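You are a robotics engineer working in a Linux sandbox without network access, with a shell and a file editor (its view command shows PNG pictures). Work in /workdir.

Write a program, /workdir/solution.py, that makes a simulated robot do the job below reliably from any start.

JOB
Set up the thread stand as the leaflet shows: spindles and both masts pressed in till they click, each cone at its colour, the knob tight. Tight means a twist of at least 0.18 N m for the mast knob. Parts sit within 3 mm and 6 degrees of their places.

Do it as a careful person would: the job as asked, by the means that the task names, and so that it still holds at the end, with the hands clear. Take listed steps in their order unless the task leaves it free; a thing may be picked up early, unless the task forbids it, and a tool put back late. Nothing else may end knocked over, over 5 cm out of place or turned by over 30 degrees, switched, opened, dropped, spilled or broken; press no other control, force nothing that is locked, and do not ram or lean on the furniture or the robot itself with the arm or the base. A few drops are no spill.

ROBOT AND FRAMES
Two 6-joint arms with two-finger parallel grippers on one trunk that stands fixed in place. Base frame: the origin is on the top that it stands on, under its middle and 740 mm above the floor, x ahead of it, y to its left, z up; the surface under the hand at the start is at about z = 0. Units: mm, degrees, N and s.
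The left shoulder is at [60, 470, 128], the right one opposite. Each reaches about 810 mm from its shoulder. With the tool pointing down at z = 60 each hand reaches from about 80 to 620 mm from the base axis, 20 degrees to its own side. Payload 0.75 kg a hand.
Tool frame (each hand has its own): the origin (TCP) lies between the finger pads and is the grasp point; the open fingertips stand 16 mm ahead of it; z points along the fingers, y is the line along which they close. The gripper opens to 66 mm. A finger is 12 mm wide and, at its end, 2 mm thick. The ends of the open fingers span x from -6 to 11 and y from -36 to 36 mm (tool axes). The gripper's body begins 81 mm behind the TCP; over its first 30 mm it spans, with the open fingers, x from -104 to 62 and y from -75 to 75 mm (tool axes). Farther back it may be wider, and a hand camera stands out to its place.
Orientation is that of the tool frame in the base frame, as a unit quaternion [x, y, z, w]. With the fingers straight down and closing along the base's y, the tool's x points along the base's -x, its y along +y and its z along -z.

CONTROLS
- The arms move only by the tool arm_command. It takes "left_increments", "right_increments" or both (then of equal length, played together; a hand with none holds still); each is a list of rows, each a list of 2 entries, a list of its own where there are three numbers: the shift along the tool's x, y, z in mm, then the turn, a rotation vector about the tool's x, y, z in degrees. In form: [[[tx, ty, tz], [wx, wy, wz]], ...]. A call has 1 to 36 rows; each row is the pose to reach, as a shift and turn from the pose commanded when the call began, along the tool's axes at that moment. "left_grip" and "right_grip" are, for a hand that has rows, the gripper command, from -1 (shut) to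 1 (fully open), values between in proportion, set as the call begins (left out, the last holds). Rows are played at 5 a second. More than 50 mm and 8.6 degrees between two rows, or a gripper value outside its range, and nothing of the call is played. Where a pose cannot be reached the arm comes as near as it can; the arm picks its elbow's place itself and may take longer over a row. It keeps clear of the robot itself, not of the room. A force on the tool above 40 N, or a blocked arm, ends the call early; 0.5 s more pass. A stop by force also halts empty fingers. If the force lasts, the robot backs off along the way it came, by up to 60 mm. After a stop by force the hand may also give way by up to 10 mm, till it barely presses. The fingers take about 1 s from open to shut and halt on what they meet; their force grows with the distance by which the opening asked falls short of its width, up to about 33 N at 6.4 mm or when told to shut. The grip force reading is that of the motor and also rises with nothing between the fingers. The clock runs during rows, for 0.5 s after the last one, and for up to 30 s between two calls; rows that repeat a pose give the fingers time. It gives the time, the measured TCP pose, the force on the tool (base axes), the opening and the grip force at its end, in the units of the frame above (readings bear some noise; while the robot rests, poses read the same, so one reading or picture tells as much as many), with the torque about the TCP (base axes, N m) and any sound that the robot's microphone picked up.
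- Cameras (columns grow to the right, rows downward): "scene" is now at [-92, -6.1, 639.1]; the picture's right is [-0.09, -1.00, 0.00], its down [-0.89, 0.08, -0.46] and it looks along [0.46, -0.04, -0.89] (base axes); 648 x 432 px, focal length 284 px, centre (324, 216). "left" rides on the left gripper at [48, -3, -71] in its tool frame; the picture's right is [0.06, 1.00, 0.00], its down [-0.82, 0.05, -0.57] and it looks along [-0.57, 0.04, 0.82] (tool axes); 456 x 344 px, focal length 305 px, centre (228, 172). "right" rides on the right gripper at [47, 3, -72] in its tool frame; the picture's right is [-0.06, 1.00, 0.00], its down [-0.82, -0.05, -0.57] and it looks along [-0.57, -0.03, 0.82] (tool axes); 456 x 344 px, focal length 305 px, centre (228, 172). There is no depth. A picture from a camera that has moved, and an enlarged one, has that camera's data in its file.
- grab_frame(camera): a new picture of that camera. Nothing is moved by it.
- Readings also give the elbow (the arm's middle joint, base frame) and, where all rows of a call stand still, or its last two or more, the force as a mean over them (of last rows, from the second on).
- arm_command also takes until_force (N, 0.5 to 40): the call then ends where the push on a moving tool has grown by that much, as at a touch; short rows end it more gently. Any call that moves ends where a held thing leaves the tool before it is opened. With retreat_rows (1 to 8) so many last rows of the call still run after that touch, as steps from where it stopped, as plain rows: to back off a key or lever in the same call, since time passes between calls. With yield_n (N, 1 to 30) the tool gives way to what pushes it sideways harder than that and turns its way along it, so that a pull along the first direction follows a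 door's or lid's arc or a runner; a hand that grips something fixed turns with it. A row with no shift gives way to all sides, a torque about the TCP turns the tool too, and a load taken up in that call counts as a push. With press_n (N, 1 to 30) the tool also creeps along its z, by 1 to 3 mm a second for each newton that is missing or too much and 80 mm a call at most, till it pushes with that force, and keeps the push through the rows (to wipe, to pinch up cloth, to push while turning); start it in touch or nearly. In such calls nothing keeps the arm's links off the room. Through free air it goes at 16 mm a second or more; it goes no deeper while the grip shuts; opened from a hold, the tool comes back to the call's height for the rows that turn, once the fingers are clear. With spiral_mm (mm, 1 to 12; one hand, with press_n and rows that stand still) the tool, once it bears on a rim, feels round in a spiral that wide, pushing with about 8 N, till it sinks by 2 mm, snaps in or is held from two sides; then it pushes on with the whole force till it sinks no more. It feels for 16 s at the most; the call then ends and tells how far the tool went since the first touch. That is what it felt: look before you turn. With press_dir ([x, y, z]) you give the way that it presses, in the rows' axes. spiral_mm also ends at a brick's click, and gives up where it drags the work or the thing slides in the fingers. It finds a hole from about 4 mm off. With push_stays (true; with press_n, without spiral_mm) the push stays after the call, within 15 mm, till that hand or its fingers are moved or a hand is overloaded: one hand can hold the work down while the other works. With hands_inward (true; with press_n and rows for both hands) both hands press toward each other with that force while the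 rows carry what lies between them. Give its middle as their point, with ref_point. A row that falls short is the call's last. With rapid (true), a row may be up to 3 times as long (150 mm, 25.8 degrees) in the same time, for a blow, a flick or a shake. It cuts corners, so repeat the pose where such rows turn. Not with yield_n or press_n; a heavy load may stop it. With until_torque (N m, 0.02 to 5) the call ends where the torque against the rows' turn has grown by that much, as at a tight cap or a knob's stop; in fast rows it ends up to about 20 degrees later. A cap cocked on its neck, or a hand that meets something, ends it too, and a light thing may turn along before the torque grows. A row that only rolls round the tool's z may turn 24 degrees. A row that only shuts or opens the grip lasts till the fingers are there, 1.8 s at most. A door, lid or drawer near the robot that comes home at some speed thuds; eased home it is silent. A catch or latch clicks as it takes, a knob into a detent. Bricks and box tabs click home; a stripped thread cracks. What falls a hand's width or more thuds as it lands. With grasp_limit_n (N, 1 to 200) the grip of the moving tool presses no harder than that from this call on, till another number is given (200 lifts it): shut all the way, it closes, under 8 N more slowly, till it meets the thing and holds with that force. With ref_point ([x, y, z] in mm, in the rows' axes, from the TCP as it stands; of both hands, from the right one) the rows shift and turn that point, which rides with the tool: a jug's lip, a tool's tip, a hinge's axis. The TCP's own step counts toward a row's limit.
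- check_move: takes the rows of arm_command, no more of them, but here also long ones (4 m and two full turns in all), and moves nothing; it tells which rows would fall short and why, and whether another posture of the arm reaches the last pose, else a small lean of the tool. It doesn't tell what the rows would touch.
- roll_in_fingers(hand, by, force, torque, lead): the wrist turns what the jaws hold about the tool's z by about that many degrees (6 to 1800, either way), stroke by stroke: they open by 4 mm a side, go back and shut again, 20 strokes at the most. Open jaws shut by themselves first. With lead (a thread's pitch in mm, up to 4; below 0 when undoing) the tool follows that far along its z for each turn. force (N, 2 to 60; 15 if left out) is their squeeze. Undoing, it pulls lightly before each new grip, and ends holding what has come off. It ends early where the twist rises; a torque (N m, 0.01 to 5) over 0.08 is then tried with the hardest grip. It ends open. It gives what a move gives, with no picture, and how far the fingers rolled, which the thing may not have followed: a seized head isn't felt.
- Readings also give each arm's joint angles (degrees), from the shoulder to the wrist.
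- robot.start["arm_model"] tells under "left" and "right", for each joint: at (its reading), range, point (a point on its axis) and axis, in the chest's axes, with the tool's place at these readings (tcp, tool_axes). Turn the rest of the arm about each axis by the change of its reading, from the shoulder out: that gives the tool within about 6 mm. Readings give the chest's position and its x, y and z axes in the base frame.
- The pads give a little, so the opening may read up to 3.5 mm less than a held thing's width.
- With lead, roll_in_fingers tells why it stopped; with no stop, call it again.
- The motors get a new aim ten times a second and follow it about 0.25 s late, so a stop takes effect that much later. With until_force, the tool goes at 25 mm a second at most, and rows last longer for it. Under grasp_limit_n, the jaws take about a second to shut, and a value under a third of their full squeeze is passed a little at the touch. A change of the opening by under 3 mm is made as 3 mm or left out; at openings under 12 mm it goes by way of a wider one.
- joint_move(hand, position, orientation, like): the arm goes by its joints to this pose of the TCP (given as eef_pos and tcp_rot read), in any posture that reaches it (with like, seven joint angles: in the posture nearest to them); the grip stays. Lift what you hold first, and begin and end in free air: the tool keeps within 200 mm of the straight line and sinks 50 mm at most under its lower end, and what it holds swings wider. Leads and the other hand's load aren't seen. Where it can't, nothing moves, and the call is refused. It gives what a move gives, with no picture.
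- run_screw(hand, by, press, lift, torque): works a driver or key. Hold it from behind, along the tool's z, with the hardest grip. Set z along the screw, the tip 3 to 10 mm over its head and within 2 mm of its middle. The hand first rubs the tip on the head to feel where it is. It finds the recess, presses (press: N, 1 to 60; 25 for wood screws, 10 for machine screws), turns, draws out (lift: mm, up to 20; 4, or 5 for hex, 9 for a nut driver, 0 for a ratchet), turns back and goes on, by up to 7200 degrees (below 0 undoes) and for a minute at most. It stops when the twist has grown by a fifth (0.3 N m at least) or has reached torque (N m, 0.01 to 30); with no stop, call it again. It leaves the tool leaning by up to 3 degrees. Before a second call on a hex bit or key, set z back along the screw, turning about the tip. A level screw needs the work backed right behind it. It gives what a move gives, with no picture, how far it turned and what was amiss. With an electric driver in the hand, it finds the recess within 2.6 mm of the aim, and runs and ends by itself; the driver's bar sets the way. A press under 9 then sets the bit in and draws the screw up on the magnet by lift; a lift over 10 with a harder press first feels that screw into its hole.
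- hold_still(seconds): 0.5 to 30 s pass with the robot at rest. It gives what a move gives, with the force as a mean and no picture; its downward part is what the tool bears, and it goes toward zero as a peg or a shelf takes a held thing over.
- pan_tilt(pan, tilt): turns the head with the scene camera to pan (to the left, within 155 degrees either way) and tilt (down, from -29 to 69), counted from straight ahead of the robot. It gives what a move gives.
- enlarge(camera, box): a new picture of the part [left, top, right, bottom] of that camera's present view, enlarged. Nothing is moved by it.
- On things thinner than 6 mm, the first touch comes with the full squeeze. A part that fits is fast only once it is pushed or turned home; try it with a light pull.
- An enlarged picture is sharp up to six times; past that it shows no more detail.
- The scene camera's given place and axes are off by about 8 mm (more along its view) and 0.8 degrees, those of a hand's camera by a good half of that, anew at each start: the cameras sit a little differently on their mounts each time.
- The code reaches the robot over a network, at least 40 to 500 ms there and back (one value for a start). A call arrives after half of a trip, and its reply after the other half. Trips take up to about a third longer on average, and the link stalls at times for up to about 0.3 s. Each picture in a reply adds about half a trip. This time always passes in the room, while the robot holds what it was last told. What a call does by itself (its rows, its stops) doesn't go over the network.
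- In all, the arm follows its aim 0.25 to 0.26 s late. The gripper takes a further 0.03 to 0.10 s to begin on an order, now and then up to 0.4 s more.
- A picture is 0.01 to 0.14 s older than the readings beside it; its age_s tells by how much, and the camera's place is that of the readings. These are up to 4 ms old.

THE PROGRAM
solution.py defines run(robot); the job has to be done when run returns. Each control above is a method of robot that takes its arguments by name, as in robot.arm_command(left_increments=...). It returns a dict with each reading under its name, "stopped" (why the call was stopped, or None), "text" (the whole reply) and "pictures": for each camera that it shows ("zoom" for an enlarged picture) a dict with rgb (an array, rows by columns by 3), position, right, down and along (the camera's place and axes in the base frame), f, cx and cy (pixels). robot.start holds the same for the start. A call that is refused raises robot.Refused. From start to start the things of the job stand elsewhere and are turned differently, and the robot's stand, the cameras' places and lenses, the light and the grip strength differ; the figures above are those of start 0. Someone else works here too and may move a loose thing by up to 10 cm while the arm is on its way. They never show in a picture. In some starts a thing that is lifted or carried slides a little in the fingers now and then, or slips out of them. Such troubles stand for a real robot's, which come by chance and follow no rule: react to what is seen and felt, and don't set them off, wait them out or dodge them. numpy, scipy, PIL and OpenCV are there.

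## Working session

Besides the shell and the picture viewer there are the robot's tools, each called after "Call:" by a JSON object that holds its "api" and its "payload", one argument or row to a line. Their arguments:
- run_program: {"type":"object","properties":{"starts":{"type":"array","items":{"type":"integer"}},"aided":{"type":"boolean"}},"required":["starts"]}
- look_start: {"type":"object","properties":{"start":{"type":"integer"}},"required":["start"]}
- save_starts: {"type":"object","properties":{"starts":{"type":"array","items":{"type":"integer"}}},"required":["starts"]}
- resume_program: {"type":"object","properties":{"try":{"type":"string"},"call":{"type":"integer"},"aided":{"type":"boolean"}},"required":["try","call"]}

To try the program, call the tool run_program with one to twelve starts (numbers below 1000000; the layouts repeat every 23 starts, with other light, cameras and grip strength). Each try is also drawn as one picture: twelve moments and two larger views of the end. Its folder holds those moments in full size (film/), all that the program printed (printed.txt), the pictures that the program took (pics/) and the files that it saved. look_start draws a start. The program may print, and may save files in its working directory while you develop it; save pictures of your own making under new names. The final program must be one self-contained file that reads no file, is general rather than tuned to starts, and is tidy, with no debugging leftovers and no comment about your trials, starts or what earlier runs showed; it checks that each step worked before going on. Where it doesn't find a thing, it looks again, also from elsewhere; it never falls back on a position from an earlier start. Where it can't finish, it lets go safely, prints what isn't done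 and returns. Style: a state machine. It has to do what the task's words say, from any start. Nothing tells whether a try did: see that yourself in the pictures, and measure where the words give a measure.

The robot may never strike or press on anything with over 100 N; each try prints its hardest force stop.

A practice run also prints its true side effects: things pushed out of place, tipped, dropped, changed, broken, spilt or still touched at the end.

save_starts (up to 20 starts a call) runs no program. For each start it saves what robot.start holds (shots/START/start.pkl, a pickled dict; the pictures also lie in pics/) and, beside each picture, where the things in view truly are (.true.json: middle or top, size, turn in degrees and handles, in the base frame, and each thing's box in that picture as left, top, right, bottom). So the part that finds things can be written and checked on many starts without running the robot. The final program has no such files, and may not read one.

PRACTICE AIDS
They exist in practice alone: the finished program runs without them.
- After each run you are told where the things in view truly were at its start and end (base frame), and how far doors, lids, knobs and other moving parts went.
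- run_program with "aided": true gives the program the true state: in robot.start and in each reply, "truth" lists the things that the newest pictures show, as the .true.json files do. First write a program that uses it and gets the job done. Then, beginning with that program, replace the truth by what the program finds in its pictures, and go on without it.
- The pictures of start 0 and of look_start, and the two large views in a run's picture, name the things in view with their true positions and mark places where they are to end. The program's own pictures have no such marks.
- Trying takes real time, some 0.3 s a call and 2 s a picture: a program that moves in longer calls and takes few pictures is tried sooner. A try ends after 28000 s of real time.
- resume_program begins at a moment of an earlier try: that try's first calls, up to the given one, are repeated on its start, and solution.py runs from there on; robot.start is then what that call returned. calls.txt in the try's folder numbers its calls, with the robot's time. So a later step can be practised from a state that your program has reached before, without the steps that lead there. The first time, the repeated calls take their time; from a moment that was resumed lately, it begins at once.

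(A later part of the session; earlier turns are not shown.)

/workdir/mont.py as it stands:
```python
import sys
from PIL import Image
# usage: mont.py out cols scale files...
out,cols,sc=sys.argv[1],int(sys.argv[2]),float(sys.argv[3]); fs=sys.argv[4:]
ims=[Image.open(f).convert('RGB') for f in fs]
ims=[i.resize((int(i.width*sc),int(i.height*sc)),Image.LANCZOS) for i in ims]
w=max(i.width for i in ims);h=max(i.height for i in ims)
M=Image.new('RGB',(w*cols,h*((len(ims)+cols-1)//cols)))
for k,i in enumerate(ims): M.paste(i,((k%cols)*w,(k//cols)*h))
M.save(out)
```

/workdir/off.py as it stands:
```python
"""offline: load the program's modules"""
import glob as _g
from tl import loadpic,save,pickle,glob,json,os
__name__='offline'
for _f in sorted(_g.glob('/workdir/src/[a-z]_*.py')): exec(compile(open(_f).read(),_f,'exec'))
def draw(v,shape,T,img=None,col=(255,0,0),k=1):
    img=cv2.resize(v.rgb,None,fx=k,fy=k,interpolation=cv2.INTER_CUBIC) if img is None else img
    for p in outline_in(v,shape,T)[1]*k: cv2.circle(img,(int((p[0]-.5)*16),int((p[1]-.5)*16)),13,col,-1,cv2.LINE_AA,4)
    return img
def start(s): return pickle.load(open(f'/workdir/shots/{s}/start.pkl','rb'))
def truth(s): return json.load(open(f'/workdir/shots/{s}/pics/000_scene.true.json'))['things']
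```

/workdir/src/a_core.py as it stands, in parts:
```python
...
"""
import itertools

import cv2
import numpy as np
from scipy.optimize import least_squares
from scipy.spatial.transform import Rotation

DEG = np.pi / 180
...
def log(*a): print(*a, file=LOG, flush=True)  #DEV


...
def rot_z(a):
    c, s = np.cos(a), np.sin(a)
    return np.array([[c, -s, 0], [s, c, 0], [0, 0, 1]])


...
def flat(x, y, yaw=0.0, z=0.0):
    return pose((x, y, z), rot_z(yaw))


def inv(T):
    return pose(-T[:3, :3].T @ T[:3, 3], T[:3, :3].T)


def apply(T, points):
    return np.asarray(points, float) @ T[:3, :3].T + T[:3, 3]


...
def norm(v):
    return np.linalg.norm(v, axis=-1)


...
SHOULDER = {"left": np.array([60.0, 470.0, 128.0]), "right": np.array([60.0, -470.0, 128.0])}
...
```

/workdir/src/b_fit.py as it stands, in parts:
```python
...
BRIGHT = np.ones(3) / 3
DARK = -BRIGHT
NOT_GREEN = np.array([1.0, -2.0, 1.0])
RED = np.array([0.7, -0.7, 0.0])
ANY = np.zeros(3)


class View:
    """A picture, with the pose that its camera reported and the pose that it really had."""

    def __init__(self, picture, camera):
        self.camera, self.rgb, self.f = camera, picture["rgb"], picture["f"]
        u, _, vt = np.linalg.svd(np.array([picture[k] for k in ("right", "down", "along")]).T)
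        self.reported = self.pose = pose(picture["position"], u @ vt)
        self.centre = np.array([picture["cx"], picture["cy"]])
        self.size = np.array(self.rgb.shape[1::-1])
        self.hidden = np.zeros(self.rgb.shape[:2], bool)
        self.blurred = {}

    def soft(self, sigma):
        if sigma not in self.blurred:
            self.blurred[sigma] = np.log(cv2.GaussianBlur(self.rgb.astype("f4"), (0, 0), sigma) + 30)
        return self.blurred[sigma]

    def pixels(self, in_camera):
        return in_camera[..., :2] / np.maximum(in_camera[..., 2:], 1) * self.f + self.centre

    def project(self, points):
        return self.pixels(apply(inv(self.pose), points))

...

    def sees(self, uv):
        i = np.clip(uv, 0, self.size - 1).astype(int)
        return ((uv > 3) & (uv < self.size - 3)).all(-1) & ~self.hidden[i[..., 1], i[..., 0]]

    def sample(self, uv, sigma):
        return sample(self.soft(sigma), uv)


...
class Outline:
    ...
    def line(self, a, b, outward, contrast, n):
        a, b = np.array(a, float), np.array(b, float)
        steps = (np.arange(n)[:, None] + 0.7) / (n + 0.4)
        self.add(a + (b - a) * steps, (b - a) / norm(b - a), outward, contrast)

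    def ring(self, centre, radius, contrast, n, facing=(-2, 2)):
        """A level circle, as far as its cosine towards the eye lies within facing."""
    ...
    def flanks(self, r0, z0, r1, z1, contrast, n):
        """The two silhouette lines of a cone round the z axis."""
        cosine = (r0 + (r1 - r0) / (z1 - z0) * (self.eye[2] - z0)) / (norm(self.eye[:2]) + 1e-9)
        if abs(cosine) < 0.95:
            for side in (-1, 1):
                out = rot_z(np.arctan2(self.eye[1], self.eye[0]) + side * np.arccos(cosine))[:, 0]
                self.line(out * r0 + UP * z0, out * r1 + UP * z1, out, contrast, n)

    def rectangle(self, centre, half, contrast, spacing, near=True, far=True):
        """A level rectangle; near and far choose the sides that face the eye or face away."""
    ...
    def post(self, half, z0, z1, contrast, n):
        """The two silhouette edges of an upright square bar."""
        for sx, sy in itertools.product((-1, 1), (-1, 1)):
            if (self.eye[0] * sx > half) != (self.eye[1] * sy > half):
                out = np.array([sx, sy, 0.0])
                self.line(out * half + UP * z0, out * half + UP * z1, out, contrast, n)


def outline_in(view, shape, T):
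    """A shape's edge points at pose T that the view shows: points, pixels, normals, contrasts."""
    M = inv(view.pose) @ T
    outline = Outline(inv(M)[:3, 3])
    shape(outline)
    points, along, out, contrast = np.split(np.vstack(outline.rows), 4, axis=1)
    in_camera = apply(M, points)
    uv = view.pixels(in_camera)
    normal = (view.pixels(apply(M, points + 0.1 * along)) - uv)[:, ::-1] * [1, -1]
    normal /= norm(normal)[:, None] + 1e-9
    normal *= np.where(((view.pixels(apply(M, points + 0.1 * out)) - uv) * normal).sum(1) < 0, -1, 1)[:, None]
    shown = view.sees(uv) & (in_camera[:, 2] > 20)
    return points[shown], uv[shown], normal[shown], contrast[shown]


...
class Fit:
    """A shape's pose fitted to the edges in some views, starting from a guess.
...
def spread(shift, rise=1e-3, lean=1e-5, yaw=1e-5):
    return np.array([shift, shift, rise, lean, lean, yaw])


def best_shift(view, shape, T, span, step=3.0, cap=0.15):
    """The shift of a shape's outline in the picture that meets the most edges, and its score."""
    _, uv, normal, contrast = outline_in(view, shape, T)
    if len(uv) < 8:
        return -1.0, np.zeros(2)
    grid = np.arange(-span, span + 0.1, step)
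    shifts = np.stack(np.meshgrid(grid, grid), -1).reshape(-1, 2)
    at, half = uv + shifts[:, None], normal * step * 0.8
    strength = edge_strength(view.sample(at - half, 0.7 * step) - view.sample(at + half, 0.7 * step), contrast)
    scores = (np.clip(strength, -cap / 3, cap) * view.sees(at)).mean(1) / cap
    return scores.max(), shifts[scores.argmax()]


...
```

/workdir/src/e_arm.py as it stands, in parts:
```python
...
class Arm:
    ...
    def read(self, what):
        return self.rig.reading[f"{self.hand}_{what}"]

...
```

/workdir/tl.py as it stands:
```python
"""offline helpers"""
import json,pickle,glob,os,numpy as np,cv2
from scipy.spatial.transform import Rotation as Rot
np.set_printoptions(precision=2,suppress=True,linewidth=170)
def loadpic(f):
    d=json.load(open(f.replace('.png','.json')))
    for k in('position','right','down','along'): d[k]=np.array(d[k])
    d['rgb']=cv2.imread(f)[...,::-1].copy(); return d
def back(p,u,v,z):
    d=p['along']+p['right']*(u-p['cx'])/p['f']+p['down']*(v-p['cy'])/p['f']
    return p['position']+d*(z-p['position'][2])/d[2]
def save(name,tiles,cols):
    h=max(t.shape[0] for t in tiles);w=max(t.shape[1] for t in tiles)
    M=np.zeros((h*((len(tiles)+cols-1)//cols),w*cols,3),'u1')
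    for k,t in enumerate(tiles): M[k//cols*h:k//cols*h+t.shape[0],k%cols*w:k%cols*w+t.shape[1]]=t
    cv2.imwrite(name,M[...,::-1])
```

View /workdir/view/m.png

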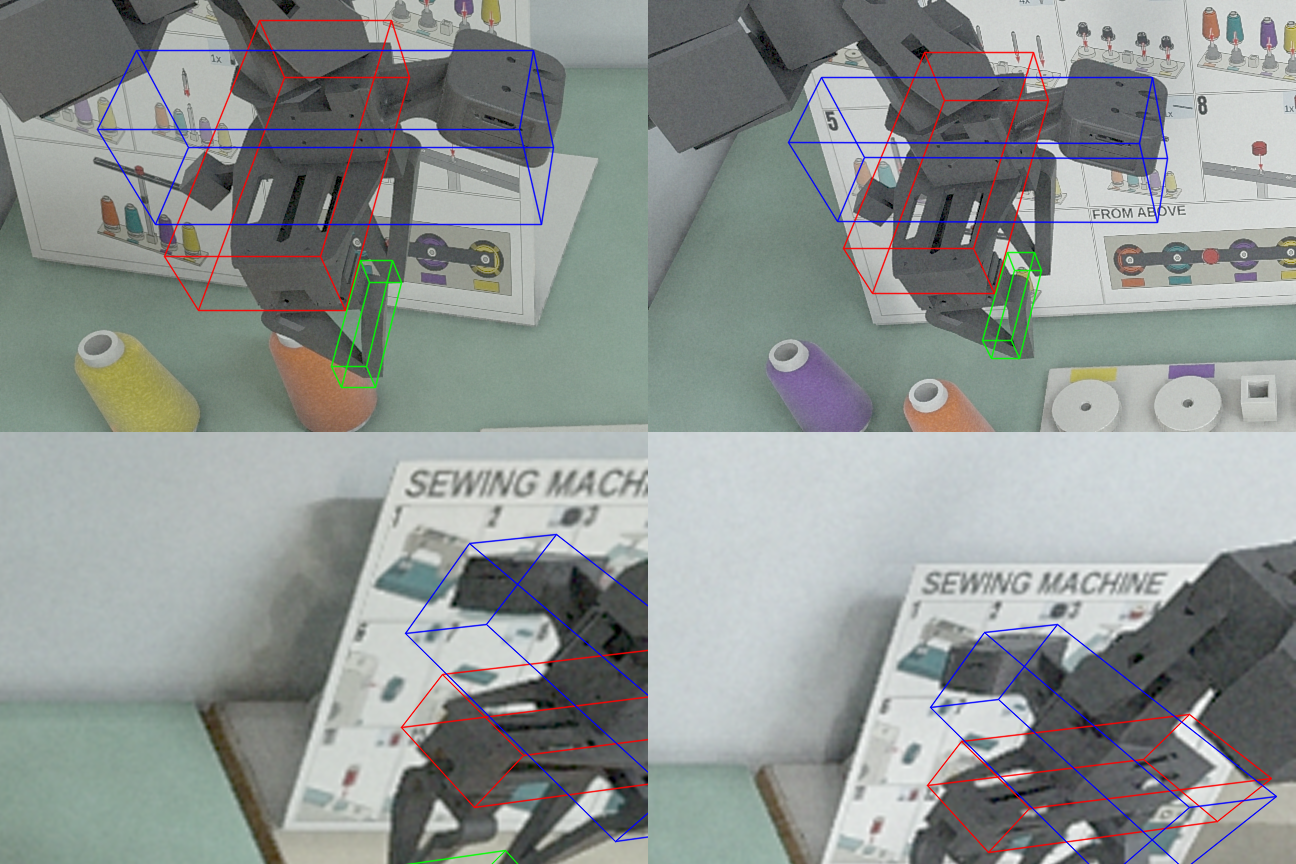

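```bash
cd /workdir
ls runs/007_start0/pics/*.png runs/011_start0/pics/*.png runs/010_start0/pics/*.png| xargs -n1 basename | tr '\n' ' '; python3 mont.py view/m.png 3 0.95 $(ls runs/007_start0/pics/*_zoom.png | sed -n 1,4p) $(ls runs/011_start0/pics/*_zoom.png | sed -n 1,2p)
```

```text
000_left.png 000_right.png 000_scene.png 005_zoom.png 006_zoom.png 008_right.png 009_zoom.png 014_right.png 015_zoom.png 019_right.png 020_zoom.png 023_right.png 024_zoom.png 028_right.png 029_zoom.png 033_right.png 034_zoom.png 038_right.png 039_zoom.png 044_left.png 045_zoom.png 000_left.png 000_right.png 000_scene.png 021_zoom.png 026_right.png 054_zoom.png 057_right.png 000_left.png 000_right.png 000_scene.png 022_zoom.png 038_zoom.png 047_zoom.png 073_zoom.png 083_zoom.png 092_zoom.png 
```

View /workdir/view/m.png

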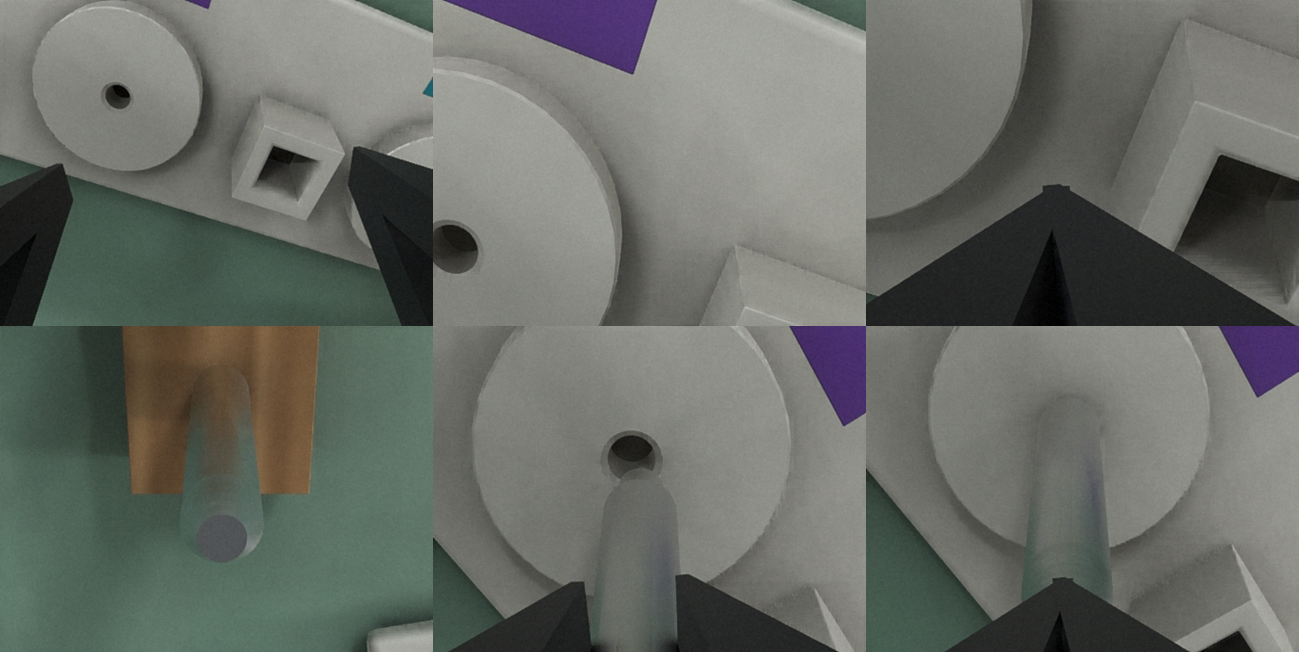

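```bash
cd /workdir && cat > t_col.py <<'EOF'
from off import *
def mosaic(s):
    P=[loadpic(f'runs/022_start{s}/pics/0{i}_zoom.png') for i in range(10,16)]
    p=dict(P[0]); p['rgb']=np.vstack([np.hstack([q['rgb'] for q in P[k:k+3]]) for k in (0,3)]); return View(p,'scene')
S=(2,4,7,9,11,13,16,17,18,21)
if __name__=='offline' and len(__import__('sys').argv)>1:
  for s in S:
    v=mosaic(s); L=np.log(cv2.GaussianBlur(v.rgb.astype('f4'),(0,0),1.5)+10)
    g=(L[...,1]-(L[...,0]+L[...,2])/2>.12)&(abs(L[...,0]-L[...,2])<.5); ref=np.median(L[g],0); D=L-ref
    F=np.dstack([D[...,0]-D[...,1],D[...,2]-D[...,1],D.mean(-1)])
    print(s,np.exp(ref)-10,'table',np.percentile(F[g],[2,98],axis=0).T.ravel())
    out=[]
    for t in truth(s):
        x,y,_=t['centre'];n=t['name']
        if n in('overlock cone','thread stand base','cone holder'):
            u=v.project(np.array([x,y+(100 if 'base' in n and abs(abs(t['yaw'])-90)<30 else 0),40 if 'over' in n else 12.])).astype(int); r=7
            out.append((n[-4:],np.median(F[u[1]-r:u[1]+r,u[0]-r:u[0]+r].reshape(-1,3),0)))
    print('   ',*[f'{n}{c}' for n,c in sorted(out,key=lambda o:(o[0],o[1][0]))[:5]],[f'{c}' for n,c in out if n=='lder'][0])
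EOF
python3 t_col.py go; cat runs/022_start17/pics/010_zoom.json runs/022_start17/pics/011_zoom.json runs/022_start17/pics/009_scene.json
```

```text
{"position": [-85.6, -0.0, 644.9], "right": [-0.0001, -1.0, 0.0], "down": [-0.8484, 0.0, -0.5293], "along": [0.5293, 0.0, -0.8484], "f": 920.0, "cx": 972.0, "cy": 432.0, "age_s": 0.046}{"position": [-85.6, -0.0, 644.9], "right": [-0.0001, -1.0, 0.0], "down": [-0.8484, 0.0, -0.5293], "along": [0.5293, 0.0, -0.8484], "f": 920.0, "cx": 324.0, "cy": 432.0, "age_s": 0.035}{"position": [-85.6, -0.0, 644.9], "right": [-0.0001, -1.0, 0.0], "down": [-0.8484, 0.0, -0.5293], "along": [0.5293, 0.0, -0.8484], "f": 306.7, "cx": 324.0, "cy": 216.0, "age_s": 0.034}
```

```bash
cd /workdir && sed -i "s/__name__=='offline' and/__name__=='__main__' and/" t_col.py && python3 t_col.py go
```

```text
2 [73.44 86.52 70.99] table [-0.04  0.04 -0.04  0.03 -0.41  0.21]
    base[0.22 0.06 0.32] cone[-0.6   0.16 -0.25] cone[ 0.27 -0.92 -0.13] cone[ 0.57  0.78 -0.28] cone[ 0.93 -0.42 -0.32] [ 0.21  0.12 -0.76]
4 [ 81.54 108.    95.8 ] table [-0.06  0.05 -0.02  0.11 -0.48  0.21]
    base[0.22 0.07 0.33] cone[-0.42  0.17 -0.13] cone[ 0.3  -0.82  0.08] cone[ 0.52  0.75 -0.25] cone[ 0.89 -0.33 -0.1 ] [ 0.17  0.14 -0.57]
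7 [66.6 92.4 84.2] table [-0.05  0.06 -0.02  0.08 -0.65  0.23]
    base[0.22 0.06 0.1 ] cone[-0.7   0.18 -0.36] cone[ 0.3  -0.97 -0.01] cone[ 0.55  0.8  -0.26] cone[ 0.92 -0.42 -0.32] [ 0.15  0.15 -0.93]
9 [66.97 89.06 81.32] table [-0.03  0.04 -0.02  0.03 -0.4   0.22]
    base[0.22 0.06 0.12] cone[-0.66  0.18 -0.25] cone[ 0.31 -0.9   0.05] cone[ 0.55  0.78 -0.25] cone[ 0.91 -0.37 -0.22] [ 0.17  0.17 -0.58]
11 [76.8  96.69 84.98] table [-0.02  0.03 -0.01  0.02 -0.5   0.23]
    base[0.21 0.07 0.32] cone[-0.53  0.17 -0.28] cone[ 0.3  -0.86 -0.1 ] cone[ 0.51  0.74 -0.35] cone[ 0.88 -0.36 -0.3 ] [ 0.14  0.14 -0.92]
13 [ 76.33 102.42  88.49] table [-0.17  0.08 -0.04  0.1  -0.48  0.28]
    base[0.21 0.07 0.23] cone[-0.73  0.18 -0.35] cone[ 0.31 -1.01 -0.09] cone[ 0.57  0.81 -0.31] cone[ 0.93 -0.46 -0.37] [ 0.16  0.1  -0.86]
16 [66.69 85.27 72.13] table [-0.03  0.06 -0.06  0.04 -0.43  0.22]
    base[0.21 0.07 0.39] cone[-0.71  0.18 -0.28] cone[ 0.3  -0.98  0.14] cone[ 0.56  0.81 -0.3 ] cone[ 0.91 -0.42 -0.25] [ 0.17  0.16 -0.62]
17 [74.06 98.61 84.2 ] table [-0.03  0.07 -0.04  0.04 -0.48  0.22]
    base[0.21 0.07 0.29] cone[-0.42  0.17 -0.26] cone[ 0.29 -0.75 -0.1 ] cone[ 0.44  0.65 -0.33] cone[ 0.84 -0.26 -0.37] [ 0.13  0.12 -0.9 ]
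18 [ 77.19 101.73  90.16] table [-0.02  0.04 -0.02  0.02 -0.42  0.19]
    base[ 0.22  0.06 -0.01] cone[-0.56  0.17 -0.27] cone[ 0.29 -0.9  -0.14] cone[ 0.54  0.76 -0.35] cone[ 0.91 -0.38 -0.33] [ 0.18  0.15 -0.8 ]
21 [ 82.04 103.2   86.44] table [-0.02  0.04 -0.02  0.03 -0.47  0.21]
    base[0.22 0.07 0.31] cone[-0.66  0.18 -0.41] cone[ 0.3  -0.97 -0.04] cone[ 0.55  0.8  -0.37] cone[ 0.91 -0.42 -0.39] [ 0.17  0.16 -0.82]
```

```bash
cd /workdir && python3 - <<'EOF'
import re
s=open('src/b_fit.py').read()
s=s.replace('''        self.hidden = np.zeros(self.rgb.shape[:2], bool)
''','''        self.cover = np.full(self.rgb.shape[:2], -np.inf, "f4")
''')
s=s.replace('''    """A picture, with the pose that its camera reported and the pose that it really had."""
''','''    """A picture, with the pose that its camera reported and the pose that it really had.

    cover holds for each pixel the height below which something else hides what is there.
    """
''')
s=s.replace('''    def sees(self, uv):
        i = np.clip(uv, 0, self.size - 1).astype(int)
        return ((uv > 3) & (uv < self.size - 3)).all(-1) & ~self.hidden[i[..., 1], i[..., 0]]

    def sample(self, uv, sigma):
        return sample(self.soft(sigma), uv)
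''','''    def at(self, image, uv):
        i = np.clip(uv, 0, self.size - 1).astype(int)
        return image[i[..., 1], i[..., 0]]

    def sees(self, uv, z):
        return ((uv > 3) & (uv < self.size - 3)).all(-1) & (z > self.at(self.cover, uv))

    def hide(self, points, below):
        """Covers the pixels of a convex body with these corners."""
        c = apply(inv(self.pose), points)
        c = c[c[:, 2] > 15]
        if len(c) > 2:
            hull = cv2.convexHull(self.pixels(c).astype("i4"))
            cv2.fillConvexPoly(self.cover, hull, below)
            cv2.polylines(self.cover, [hull], True, below, int(5 * self.f / np.median(c[:, 2])) + 2)

    def sample(self, uv, sigma):
        return sample(self.soft(sigma), uv)

    @functools.cached_property
    def colours(self):
        """For each pixel, its place in COLOURS, judged against the table's green."""
        light = np.log(cv2.GaussianBlur(self.rgb.astype("f4"), (0, 0), 1.2) + 10)
        chroma = light[..., ::2] - light[..., 1:2]
        green = (chroma.mean(-1) < -0.12) & (np.abs(chroma[..., 0] - chroma[..., 1]) < 0.3)
        chroma -= np.median(chroma[green], 0) if green.sum() > 500 else TABLE_CHROMA
        colours = np.argmin([norm(chroma - np.float32(c)) for c in COLOURS.values()], 0)
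        table, level = (colours == 0).astype("f4"), light.mean(-1)
        near = [cv2.blur(cv2.blur(a, (121, 121)), (121, 121)) for a in (level * table, table)]
        around = (near[0] + 0.01 * np.median(level)) / (near[1] + 0.01)
        colours[(colours == 1) & (level < around - 0.25)] = 2
        colours[(colours == 0) & (level < around - 0.55)] = 2
        return colours

    def shows(self, colour, points):
        """Which of these points are in view, and which of those have this colour."""
        c = apply(inv(self.pose), points)
        uv = self.pixels(c)
        seen = self.sees(uv, np.asarray(points)[..., 2]) & (c[..., 2] > 20)
        return seen, seen & (self.at(self.colours, uv) == list(COLOURS).index(colour))
''')
s=s.replace('''ANY = np.zeros(3)
''','''ANY = np.zeros(3)

# Log red and log blue over green, less those of the table.
TABLE_CHROMA = np.float32([-0.24, -0.12])
COLOURS = {"table": (0, 0), "white": (0.2, 0.08), "black": (0.2, 0.08), "wood": (0.55, -0.22), "red": (1.0, 0.1),
           "orange": (0.9, -0.38), "teal": (-0.5, 0.17), "purple": (0.53, 0.7), "yellow": (0.3, -0.8)}
''')
s=s.replace("shown = view.sees(uv) & (in_camera[:, 2] > 20)","shown = view.sees(uv, apply(T, points)[:, 2]) & (in_camera[:, 2] > 20)")
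s=s.replace('''    _, uv, normal, contrast = outline_in(view, shape, T)
    if len(uv) < 8:''','''    points, uv, normal, contrast = outline_in(view, shape, T)
    if len(uv) < 8:''')
s=s.replace("view.sees(at)).mean(1) / cap","view.sees(at, apply(T, points)[:, 2])).mean(1) / cap")
open('src/b_fit.py','w').write(s)
s=open('src/a_core.py').read()
s=s.replace("import itertools\n","import functools\nimport itertools\nfrom dataclasses import dataclass\n").replace("from scipy.optimize import least_squares\n","")
open('src/a_core.py','w').write(s)
EOF
cat > src/c_shapes.py <<'EOF'


# ---------------------------------------------------------------- the parts

# Each part's frame lies in the middle of its underside. The base's x runs along its row of seats.
SEATS = {"orange": -145.0, "teal": -60.0, "purple": 60.0, "yellow": 145.0}
SEAT_RADIUS, SEAT_TOP, PLATE_TOP, SOCKET_TOP = 28.0, 23.2, 11.3, 39.0
TAG_Y = -41.2


def base_shape(o):
    for x in SEATS.values():
        o.ring((x, 0, SEAT_TOP), SEAT_RADIUS, BRIGHT, 28)
        o.ring((x, 0, SEAT_TOP - 0.5), 3.64, DARK, 10, facing=(-0.3, 2))
        o.rectangle((x, TAG_Y, PLATE_TOP), (19.6, 7.1), ANY, 5)
    o.rectangle((0, -3.45, PLATE_TOP), (184.25, 48.05), BRIGHT, 9, near=False)
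    o.rectangle((0, 0, SOCKET_TOP), (14.2, 14.2), BRIGHT, 6)
    o.rectangle((0, 0, SOCKET_TOP), (7.9, 7.9), DARK, 4)


def rack_shape(o):
    o.rectangle((0, 0, 25), (97, 20), RED, 5, near=False)
    o.rectangle((0, 0, 0), (97, 20), RED, 5, far=False)


def spindle_shape(o):
    o.ring((0, 0, 87), 3.5, NOT_GREEN, 20)
    o.flanks(5.8, 14, 5.8, 78, ANY, 8)


def holder_shape(o):
    o.ring((0, 0, 32), 6.4, DARK, 16)
    o.ring((0, 0, 32), 13.2, DARK, 24, facing=(-2, -0.3))
    o.ring((0, 0, 32), 13.2, BRIGHT, 24, facing=(0, 2))
    o.ring((0, 0, 0), 24, DARK, 40, facing=(-0.2, 2))


def cone_shape(o):
    o.ring((0, 0, 95), 12.8, BRIGHT, 28, facing=(-2, 0))
    o.ring((0, 0, 95), 8.8, DARK, 24)
    o.ring((0, 0, 88), 12.8, BRIGHT, 28, facing=(0.5, 2))
    o.ring((0, 0, 83), 21.3, ANY, 32, facing=(-2, -0.5))
    o.ring((0, 0, 2), 29, ANY, 32, facing=(0.5, 2))
    o.flanks(29, 0, 21.3, 83, ANY, 14)


def mast_shape(o):
    o.rectangle((0, 0, 158), (4.7, 4.7), NOT_GREEN, 1.5)
    o.rectangle((0, 0, 141), (7.7, 7.7), NOT_GREEN, 2, far=False)
    o.post(7.7, 60, 141, ANY, 12)


def extension_shape(o):
    o.ring((0, 0, 115), 3, NOT_GREEN, 16, facing=(-2, 0))
    o.rectangle((0, 0, 104), (4.7, 4.7), ANY, 1.5, far=False)
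    o.rectangle((0, 0, 90), (7.6, 7.6), NOT_GREEN, 2, far=False)
    o.post(7.6, 45, 90, ANY, 8)
    o.rectangle((0, 0, 0), (9.5, 9.5), DARK, 2.5, far=False)
    o.post(9.5, 0, 20, DARK, 5)


def bar_shape(o):
    o.rectangle((0, 0, 14), (160, 11.6), DARK, 6, near=False)
    o.rectangle((0, 0, 0), (160, 11.6), DARK, 6, far=False)
    for x in SEATS.values():
        o.ring((x, 0, 14.7), 6.9, BRIGHT, 14)
        o.ring((x, 0, 14.7), 2.8, DARK, 8)


def knob_shape(o):
    o.ring((0, 0, 16), 15, RED, 32, facing=(-2, -0.1))
    o.ring((0, 0, 0.7), 15, RED, 32, facing=(0.2, 2))
    o.ring((0, 0, 18), 13.06, ANY, 32)


def finger_corners(opening, side):
    """A finger's corners as the hand's camera sees them, from its outer side round its tip."""
    corners = np.array([[15.97, 15.29, -20], [9.56, 1.22, 11.76], [6.7, -1.46, 11.76],
                        [0.68, -1.5, 11.33], [-9.71, 1.12, -20]])
    return (corners + [0, opening / 2, 0]) * [1, side, 1]


def open_fingers_shape(o):
    for side in (-1, 1):
        outer, tip, front, back, inner = finger_corners(66, side)
        o.line(tip, outer, (1, 0, 1), DARK, 20)
        o.line(front, back, (0, -side, 0), DARK, 8)
        o.line(back, inner, (0, -side, 0), DARK, 20)


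def block(half_x, half_y, bottom, top, x=0.0, y=0.0, radius=0.0):
    """A solid: an upright box, widened all round by radius."""
    return x, y, half_x, half_y, radius, bottom, top


def rod(radius, bottom, top, x=0.0, y=0.0):
    return block(0, 0, bottom, top, x, y, radius)


@functools.cache
def skin(solid, spacing=12.0):
    """Points all over a solid's sides."""
    x, y, half_x, half_y, radius, bottom, top = solid
    if radius:
        a = np.linspace(0, 2 * np.pi, max(8, int(7 * radius / spacing)), endpoint=False)
        rim = radius * np.c_[np.cos(a), np.sin(a)]
    else:
        xs, ys = (np.linspace(-h, h, int(2 * h / spacing) + 2) for h in (half_x, half_y))
        rim = np.array([(u, v) for u in xs for v in ys if abs(u) == half_x or abs(v) == half_y])
    heights = np.linspace(bottom, top, int((top - bottom) / (2 * spacing)) + 2)
    return np.array([(x + u, y + v, z) for z in heights for u, v in rim])


@dataclass(eq=False)
class Kind:
    """A kind of thing: how it looks, and for a part how it is held and where it goes."""

    name: str
    shape: object
    solids: tuple
    patch: tuple = None     # the solid that shows the thing's colour
    sides: int = 0          # turns about z that leave it the same; 0 for a round thing
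    grip: float = 0.0       # height of the fingers' hold on it
    width: float = 0.0      # its width there
    tilt: float = 0.0       # the most that the hand may be tilted on it
    entry: float = 0.0      # its height over the table where it meets its place on the stand
    seat: float = 0.0       # and where it is home

    @functools.cached_property
    def skin(self):
        return np.vstack([skin(solid) for solid in self.solids])

    @property
    def height(self):
        return max(solid[-1] for solid in self.solids)


BASE = Kind("base", base_shape,
            (block(185, 48.5, 0, PLATE_TOP, y=-3.5), block(14.2, 14.2, 0, SOCKET_TOP),
             *[rod(SEAT_RADIUS, 0, SEAT_TOP, x) for x in SEATS.values()]),
            patch=block(185, 48.5, 11, 12, y=-3.5), sides=1)
RACK = Kind("rack", rack_shape, (block(97, 20, 0, 25),), patch=block(97, 20, 5, 24), sides=2)
SPINDLE = Kind("spindle", spindle_shape, (rod(5.8, 0, 87),),
               grip=64, width=11.6, tilt=20 * DEG, entry=SEAT_TOP, seat=12.7)
HOLDER = Kind("cone holder", holder_shape, (rod(24, 0, 4), rod(17.5, 4, 32)), patch=rod(17, 2, 28),
              grip=13, width=34, tilt=30 * DEG, entry=99.7, seat=SEAT_TOP)
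CONE = Kind("cone", cone_shape, (rod(29, 0, 30), rod(26.2, 30, 60), rod(23.5, 60, 83), rod(12.8, 83, 95)),
            patch=rod(23, 8, 70), grip=76, width=43, tilt=45 * DEG, entry=99.7, seat=26)
MAST = Kind("lower mast", mast_shape, (block(8, 8, 0, 141), block(5, 5, 141, 158)), sides=4,
            grip=125, width=15.5, tilt=20 * DEG, entry=SOCKET_TOP, seat=12)
EXTENSION = Kind("mast extension", extension_shape,
                 (block(9.5, 9.5, 0, 24), block(7.8, 7.8, 24, 90), block(5, 5, 90, 104), rod(3, 104, 115)),
                 patch=rod(9, 2, 20), sides=4, grip=68, width=15.3, tilt=20 * DEG, entry=170, seat=151.5)
BAR = Kind("guide bar", bar_shape, (block(160, 11.6, 0, 14.7),), patch=block(160, 11.6, 7, 14), sides=2,
           grip=9.5, width=23.2, tilt=15 * DEG, entry=266.5, seat=241.5)
KNOB = Kind("knob", knob_shape, (rod(15, 0, 18),), patch=rod(14, 3, 17),
            grip=11, width=29, tilt=15 * DEG, entry=266.5, seat=255.5)

# Where the spindles and the lower mast stand in their rack, along it and up.
RACK_SLOTS = [(SPINDLE, x, 15.0) for x in (-77.0, -39.0, -1.0, 37.0)] + [(MAST, 77.0, 4.0)]
EOF
cat > src/f_world.py <<'EOF'


# ---------------------------------------------------------------- what is where

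# The robot's own fixed parts: the camera's pole and the two shoulders.
ROBOT = Kind("robot", None, (rod(55, 0, 15), rod(42, 0, 700, x=-5), *[
    solid for x, y, _ in SHOULDER.values()
    for solid in (rod(108, 0, 22, x, y), rod(72, 0, 85, x, y), rod(55, 0, 170, x, y))]))

CELL = 3.0
GRID = np.stack(np.meshgrid(np.arange(-60, 780, CELL), np.arange(-630, 630, CELL), indexing="ij"), -1)


def level(z):
    """The grid of cells over the table, at height z."""
    return np.dstack([GRID, np.full(GRID.shape[:2], float(z))])


def cells(points):
    index = np.clip(np.round((points[..., :2] - GRID[0, 0]) / CELL), 0, np.array(GRID.shape[:2]) - 1).astype(int)
    return index[..., 0], index[..., 1]


def outside(solid, points):
    """How far points lie outside a solid, seen from above."""
    x, y, half_x, half_y, radius = solid[:5]
    return norm(np.maximum(np.abs(points[..., :2] - (x, y)) - (half_x, half_y), 0)) - radius


@dataclass(eq=False)
class Thing:
    kind: Kind
    pose: np.ndarray
    colour: str = None
    seat: float = None      # where along the base it has been fitted

    def __str__(self):
        return f"{self.colour} cone" if self.kind is CONE else self.kind.name

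    def inside(self):
        """Points within the part of it that shows its colour."""
        x, y, half_x, half_y, radius, bottom, top = self.kind.patch
        return apply(self.pose, skin((x, y, 0.6 * half_x, 0.6 * half_y, 0.6 * radius, bottom, top), 6.0))

    def hide_in(self, view):
        for solid in sorted(self.kind.solids, key=lambda s: s[-1]):
            points = apply(self.pose, skin(solid))
            view.hide(points, points[:, 2].max() - 2)


def candidates(view, kind, colour, count, taken=()):
    """The likeliest poses of a thing of this colour standing on the table, with their scores."""
    heights = np.linspace(*kind.patch[-2:], 3)
    body = np.mean([view.shows(colour, level(z))[1] for z in heights], 0).astype("f4")
    table = np.max([view.shows("table", level(z))[1] for z in (0, *heights)], 0).astype("f4")
    for thing in taken:
        body[outside(thing.kind.solids[0], apply(inv(thing.pose), level(0))) < 4] = 0
    half = int((norm(np.array(kind.patch[2:4])) + kind.patch[4] + 30) / CELL)
    around = np.dstack(np.mgrid[-half:half + 1, -half:half + 1]) * CELL
    yaws = [0.0] if kind.patch[4] else np.arange(0, 180, 3) * DEG
    scores = []
    for yaw in yaws:
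        away = outside(kind.patch, around @ rot_z(yaw)[:2, :2])
        within, halo = (away <= 0).astype("f4"), ((away > 8) & (away < 20)).astype("f4")
        share = [cv2.filter2D(image, -1, kernel / kernel.sum(), borderType=cv2.BORDER_CONSTANT)
                 for image, kernel in ((body, within), (table, halo))]
        scores.append(share[0] * share[1])
    score, yaw, found = np.max(scores, 0), np.take(yaws, np.argmax(scores, 0)), []
    for _ in range(count):
        best = np.unravel_index(score.argmax(), score.shape)
        found.append((flat(*GRID[best], yaw[best]), score[best]))
        score[outside(kind.patch, apply(inv(found[-1][0]), level(0))) < 25] = 0
    return found
EOF
cat > t_sur.py <<'EOF'
from t_col import *
import time,sys
tiles=[]
for s in S:
    v=mosaic(s);t=time.time();v.colours;img=v.rgb.copy();taken=[Thing(ROBOT,np.eye(4))];line=[]
    for kind,col,n in [(BASE,'white',1),(RACK,'wood',1),(BAR,'black',1)]+[(CONE,c,1) for c in SEATS]+[(HOLDER,'black',4),(KNOB,'red',1),(EXTENSION,'black',1)]:
        c=candidates(v,kind,col,n+1,taken);txt=kind.name[-4:]
        for k,(T,sc) in enumerate(c):
            if k==n: txt+=' (%.2f)'%sc;break
            yaws={BASE:(0,180),EXTENSION:(0,22,45,67)}.get(kind,(0,))
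            f=max((Fit([v],kind.shape,T@flat(0,0,y*DEG),spread(6,yaw=.2 if kind is EXTENSION else .05 if kind.sides else 1e-5)) for y in yaws),key=lambda f:f.quality)
            txt+=' %.2f/%.2f'%(sc,f.quality);draw(v,kind.shape,f.pose,img);taken.append(Thing(kind,f.pose,col))
        line.append(txt)
    print(s,'%.1fs'%(time.time()-t),' | '.join(line))
    pal=np.array([(60,120,80),(255,255,255),(0,0,0),(150,100,50),(255,0,0),(255,130,0),(0,200,220),(150,0,200),(255,255,0)],'u1')
    if s in map(int,sys.argv[1:]): tiles+=[img[20:800,330:1650],pal[v.colours][20:800,330:1650]]
if tiles: save('view/m.png',[cv2.resize(t,None,fx=.6,fy=.6,interpolation=cv2.INTER_AREA) for t in tiles],2)
EOF
python3 t_sur.py 7 18
```

```text
2 7.2s base 0.92/0.45 (0.44) | rack 0.84/0.55 (0.35) |  bar 0.91/0.65 (0.39) | cone 0.69/0.76 (0.29) | cone 0.75/0.72 (0.33) | cone 0.84/0.76 (0.47) | cone 0.85/0.78 (0.46) | lder 1.00/0.85 0.99/0.88 0.99/0.86 0.99/0.88 (0.53) | knob 1.00/0.80 (0.12) | sion 0.86/0.96 (0.51)
4 7.0s base 0.94/0.90 (0.46) | rack 0.72/0.67 (0.30) |  bar 0.89/1.00 (0.44) | cone 0.69/0.78 (0.26) | cone 0.70/0.80 (0.14) | cone 0.85/0.82 (0.49) | cone 0.84/0.83 (0.36) | lder 1.00/0.88 1.00/0.85 0.99/0.87 0.98/0.87 (0.50) | knob 0.98/0.85 (0.08) | sion 0.78/0.58 (0.53)
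7 7.1s base 0.91/0.84 (0.44) | rack 0.94/0.80 (0.35) |  bar 0.90/0.84 (0.44) | cone 0.61/0.89 (0.16) | cone 0.79/0.92 (0.24) | cone 0.87/0.88 (0.41) | cone 0.84/0.93 (0.48) | lder 1.00/0.86 1.00/0.95 1.00/0.92 0.99/0.93 (0.59) | knob 0.97/0.72 (0.12) | sion 0.87/0.86 (0.52)
9 6.9s base 0.91/0.97 (0.43) | rack 0.87/0.82 (0.33) |  bar 0.90/0.90 (0.47) | cone 0.62/0.90 (0.15) | cone 0.67/0.84 (0.10) | cone 0.86/0.86 (0.40) | cone 0.84/0.88 (0.30) | lder 1.00/0.90 1.00/0.90 1.00/0.86 1.00/0.90 (0.49) | knob 0.91/0.92 (0.09) | sion 0.83/0.67 (0.52)
11 7.1s base 0.92/0.74 (0.43) | rack 0.89/0.76 (0.35) |  bar 0.90/0.90 (0.48) | cone 0.70/0.93 (0.31) | cone 0.74/0.90 (0.18) | cone 0.83/0.92 (0.49) | cone 0.85/0.94 (0.38) | lder 1.00/0.81 1.00/1.00 1.00/0.93 0.99/0.90 (0.49) | knob 0.98/0.71 (0.06) | sion 0.84/0.87 (0.52)
13 7.1s base 0.90/0.59 (0.42) | rack 0.89/0.81 (0.34) |  bar 0.89/0.83 (0.41) | cone 0.57/0.86 (0.29) | cone 0.76/0.88 (0.20) | cone 0.83/0.89 (0.43) | cone 0.85/0.94 (0.40) | lder 1.00/0.95 0.99/0.77 0.99/0.66 0.98/0.67 (0.49) | knob 0.97/0.90 (0.07) | sion 0.80/0.81 (0.52)
16 6.4s base 0.89/0.33 (0.45) | rack 0.87/0.77 (0.35) |  bar 0.91/0.75 (0.37) | cone 0.57/0.82 (0.20) | cone 0.55/0.83 (0.08) | cone 0.77/0.84 (0.32) | cone 0.80/0.90 (0.17) | lder 1.00/0.86 1.00/0.83 0.99/0.70 0.98/0.64 (0.48) | knob 0.97/0.79 (0.05) | sion 0.84/0.71 (0.51)
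17 7.3s base 0.91/0.92 (0.44) | rack 0.90/0.79 (0.34) |  bar 0.90/0.57 (0.43) | cone 0.65/0.82 (0.29) | cone 0.76/0.79 (0.22) | cone 0.81/0.81 (0.36) | cone 0.84/0.84 (0.47) | lder 1.00/0.92 1.00/0.87 0.99/0.98 0.89/0.85 (0.60) | knob 0.11/0.17 (0.07) | sion 0.88/0.68 (0.54)
18 7.5s base 0.92/0.97 (0.37) | rack 0.80/0.73 (0.30) |  bar 0.89/1.00 (0.41) | cone 0.58/0.71 (0.32) | cone 0.81/0.76 (0.36) | cone 0.81/0.76 (0.47) | cone 0.84/0.80 (0.46) | lder 1.00/0.88 0.99/0.90 0.99/0.87 0.97/0.90 (0.49) | knob 0.99/0.92 (0.08) | sion 0.83/0.78 (0.53)
21 7.0s base 0.92/0.98 (0.41) | rack 0.81/0.77 (0.31) |  bar 0.91/1.00 (0.38) | cone 0.69/0.82 (0.31) | cone 0.82/0.82 (0.39) | cone 0.81/0.84 (0.50) | cone 0.86/0.90 (0.45) | lder 1.00/0.84 0.99/0.88 0.99/0.87 0.99/0.87 (0.53) | knob 1.00/0.90 (0.06) | sion 0.85/0.86 (0.52)
```

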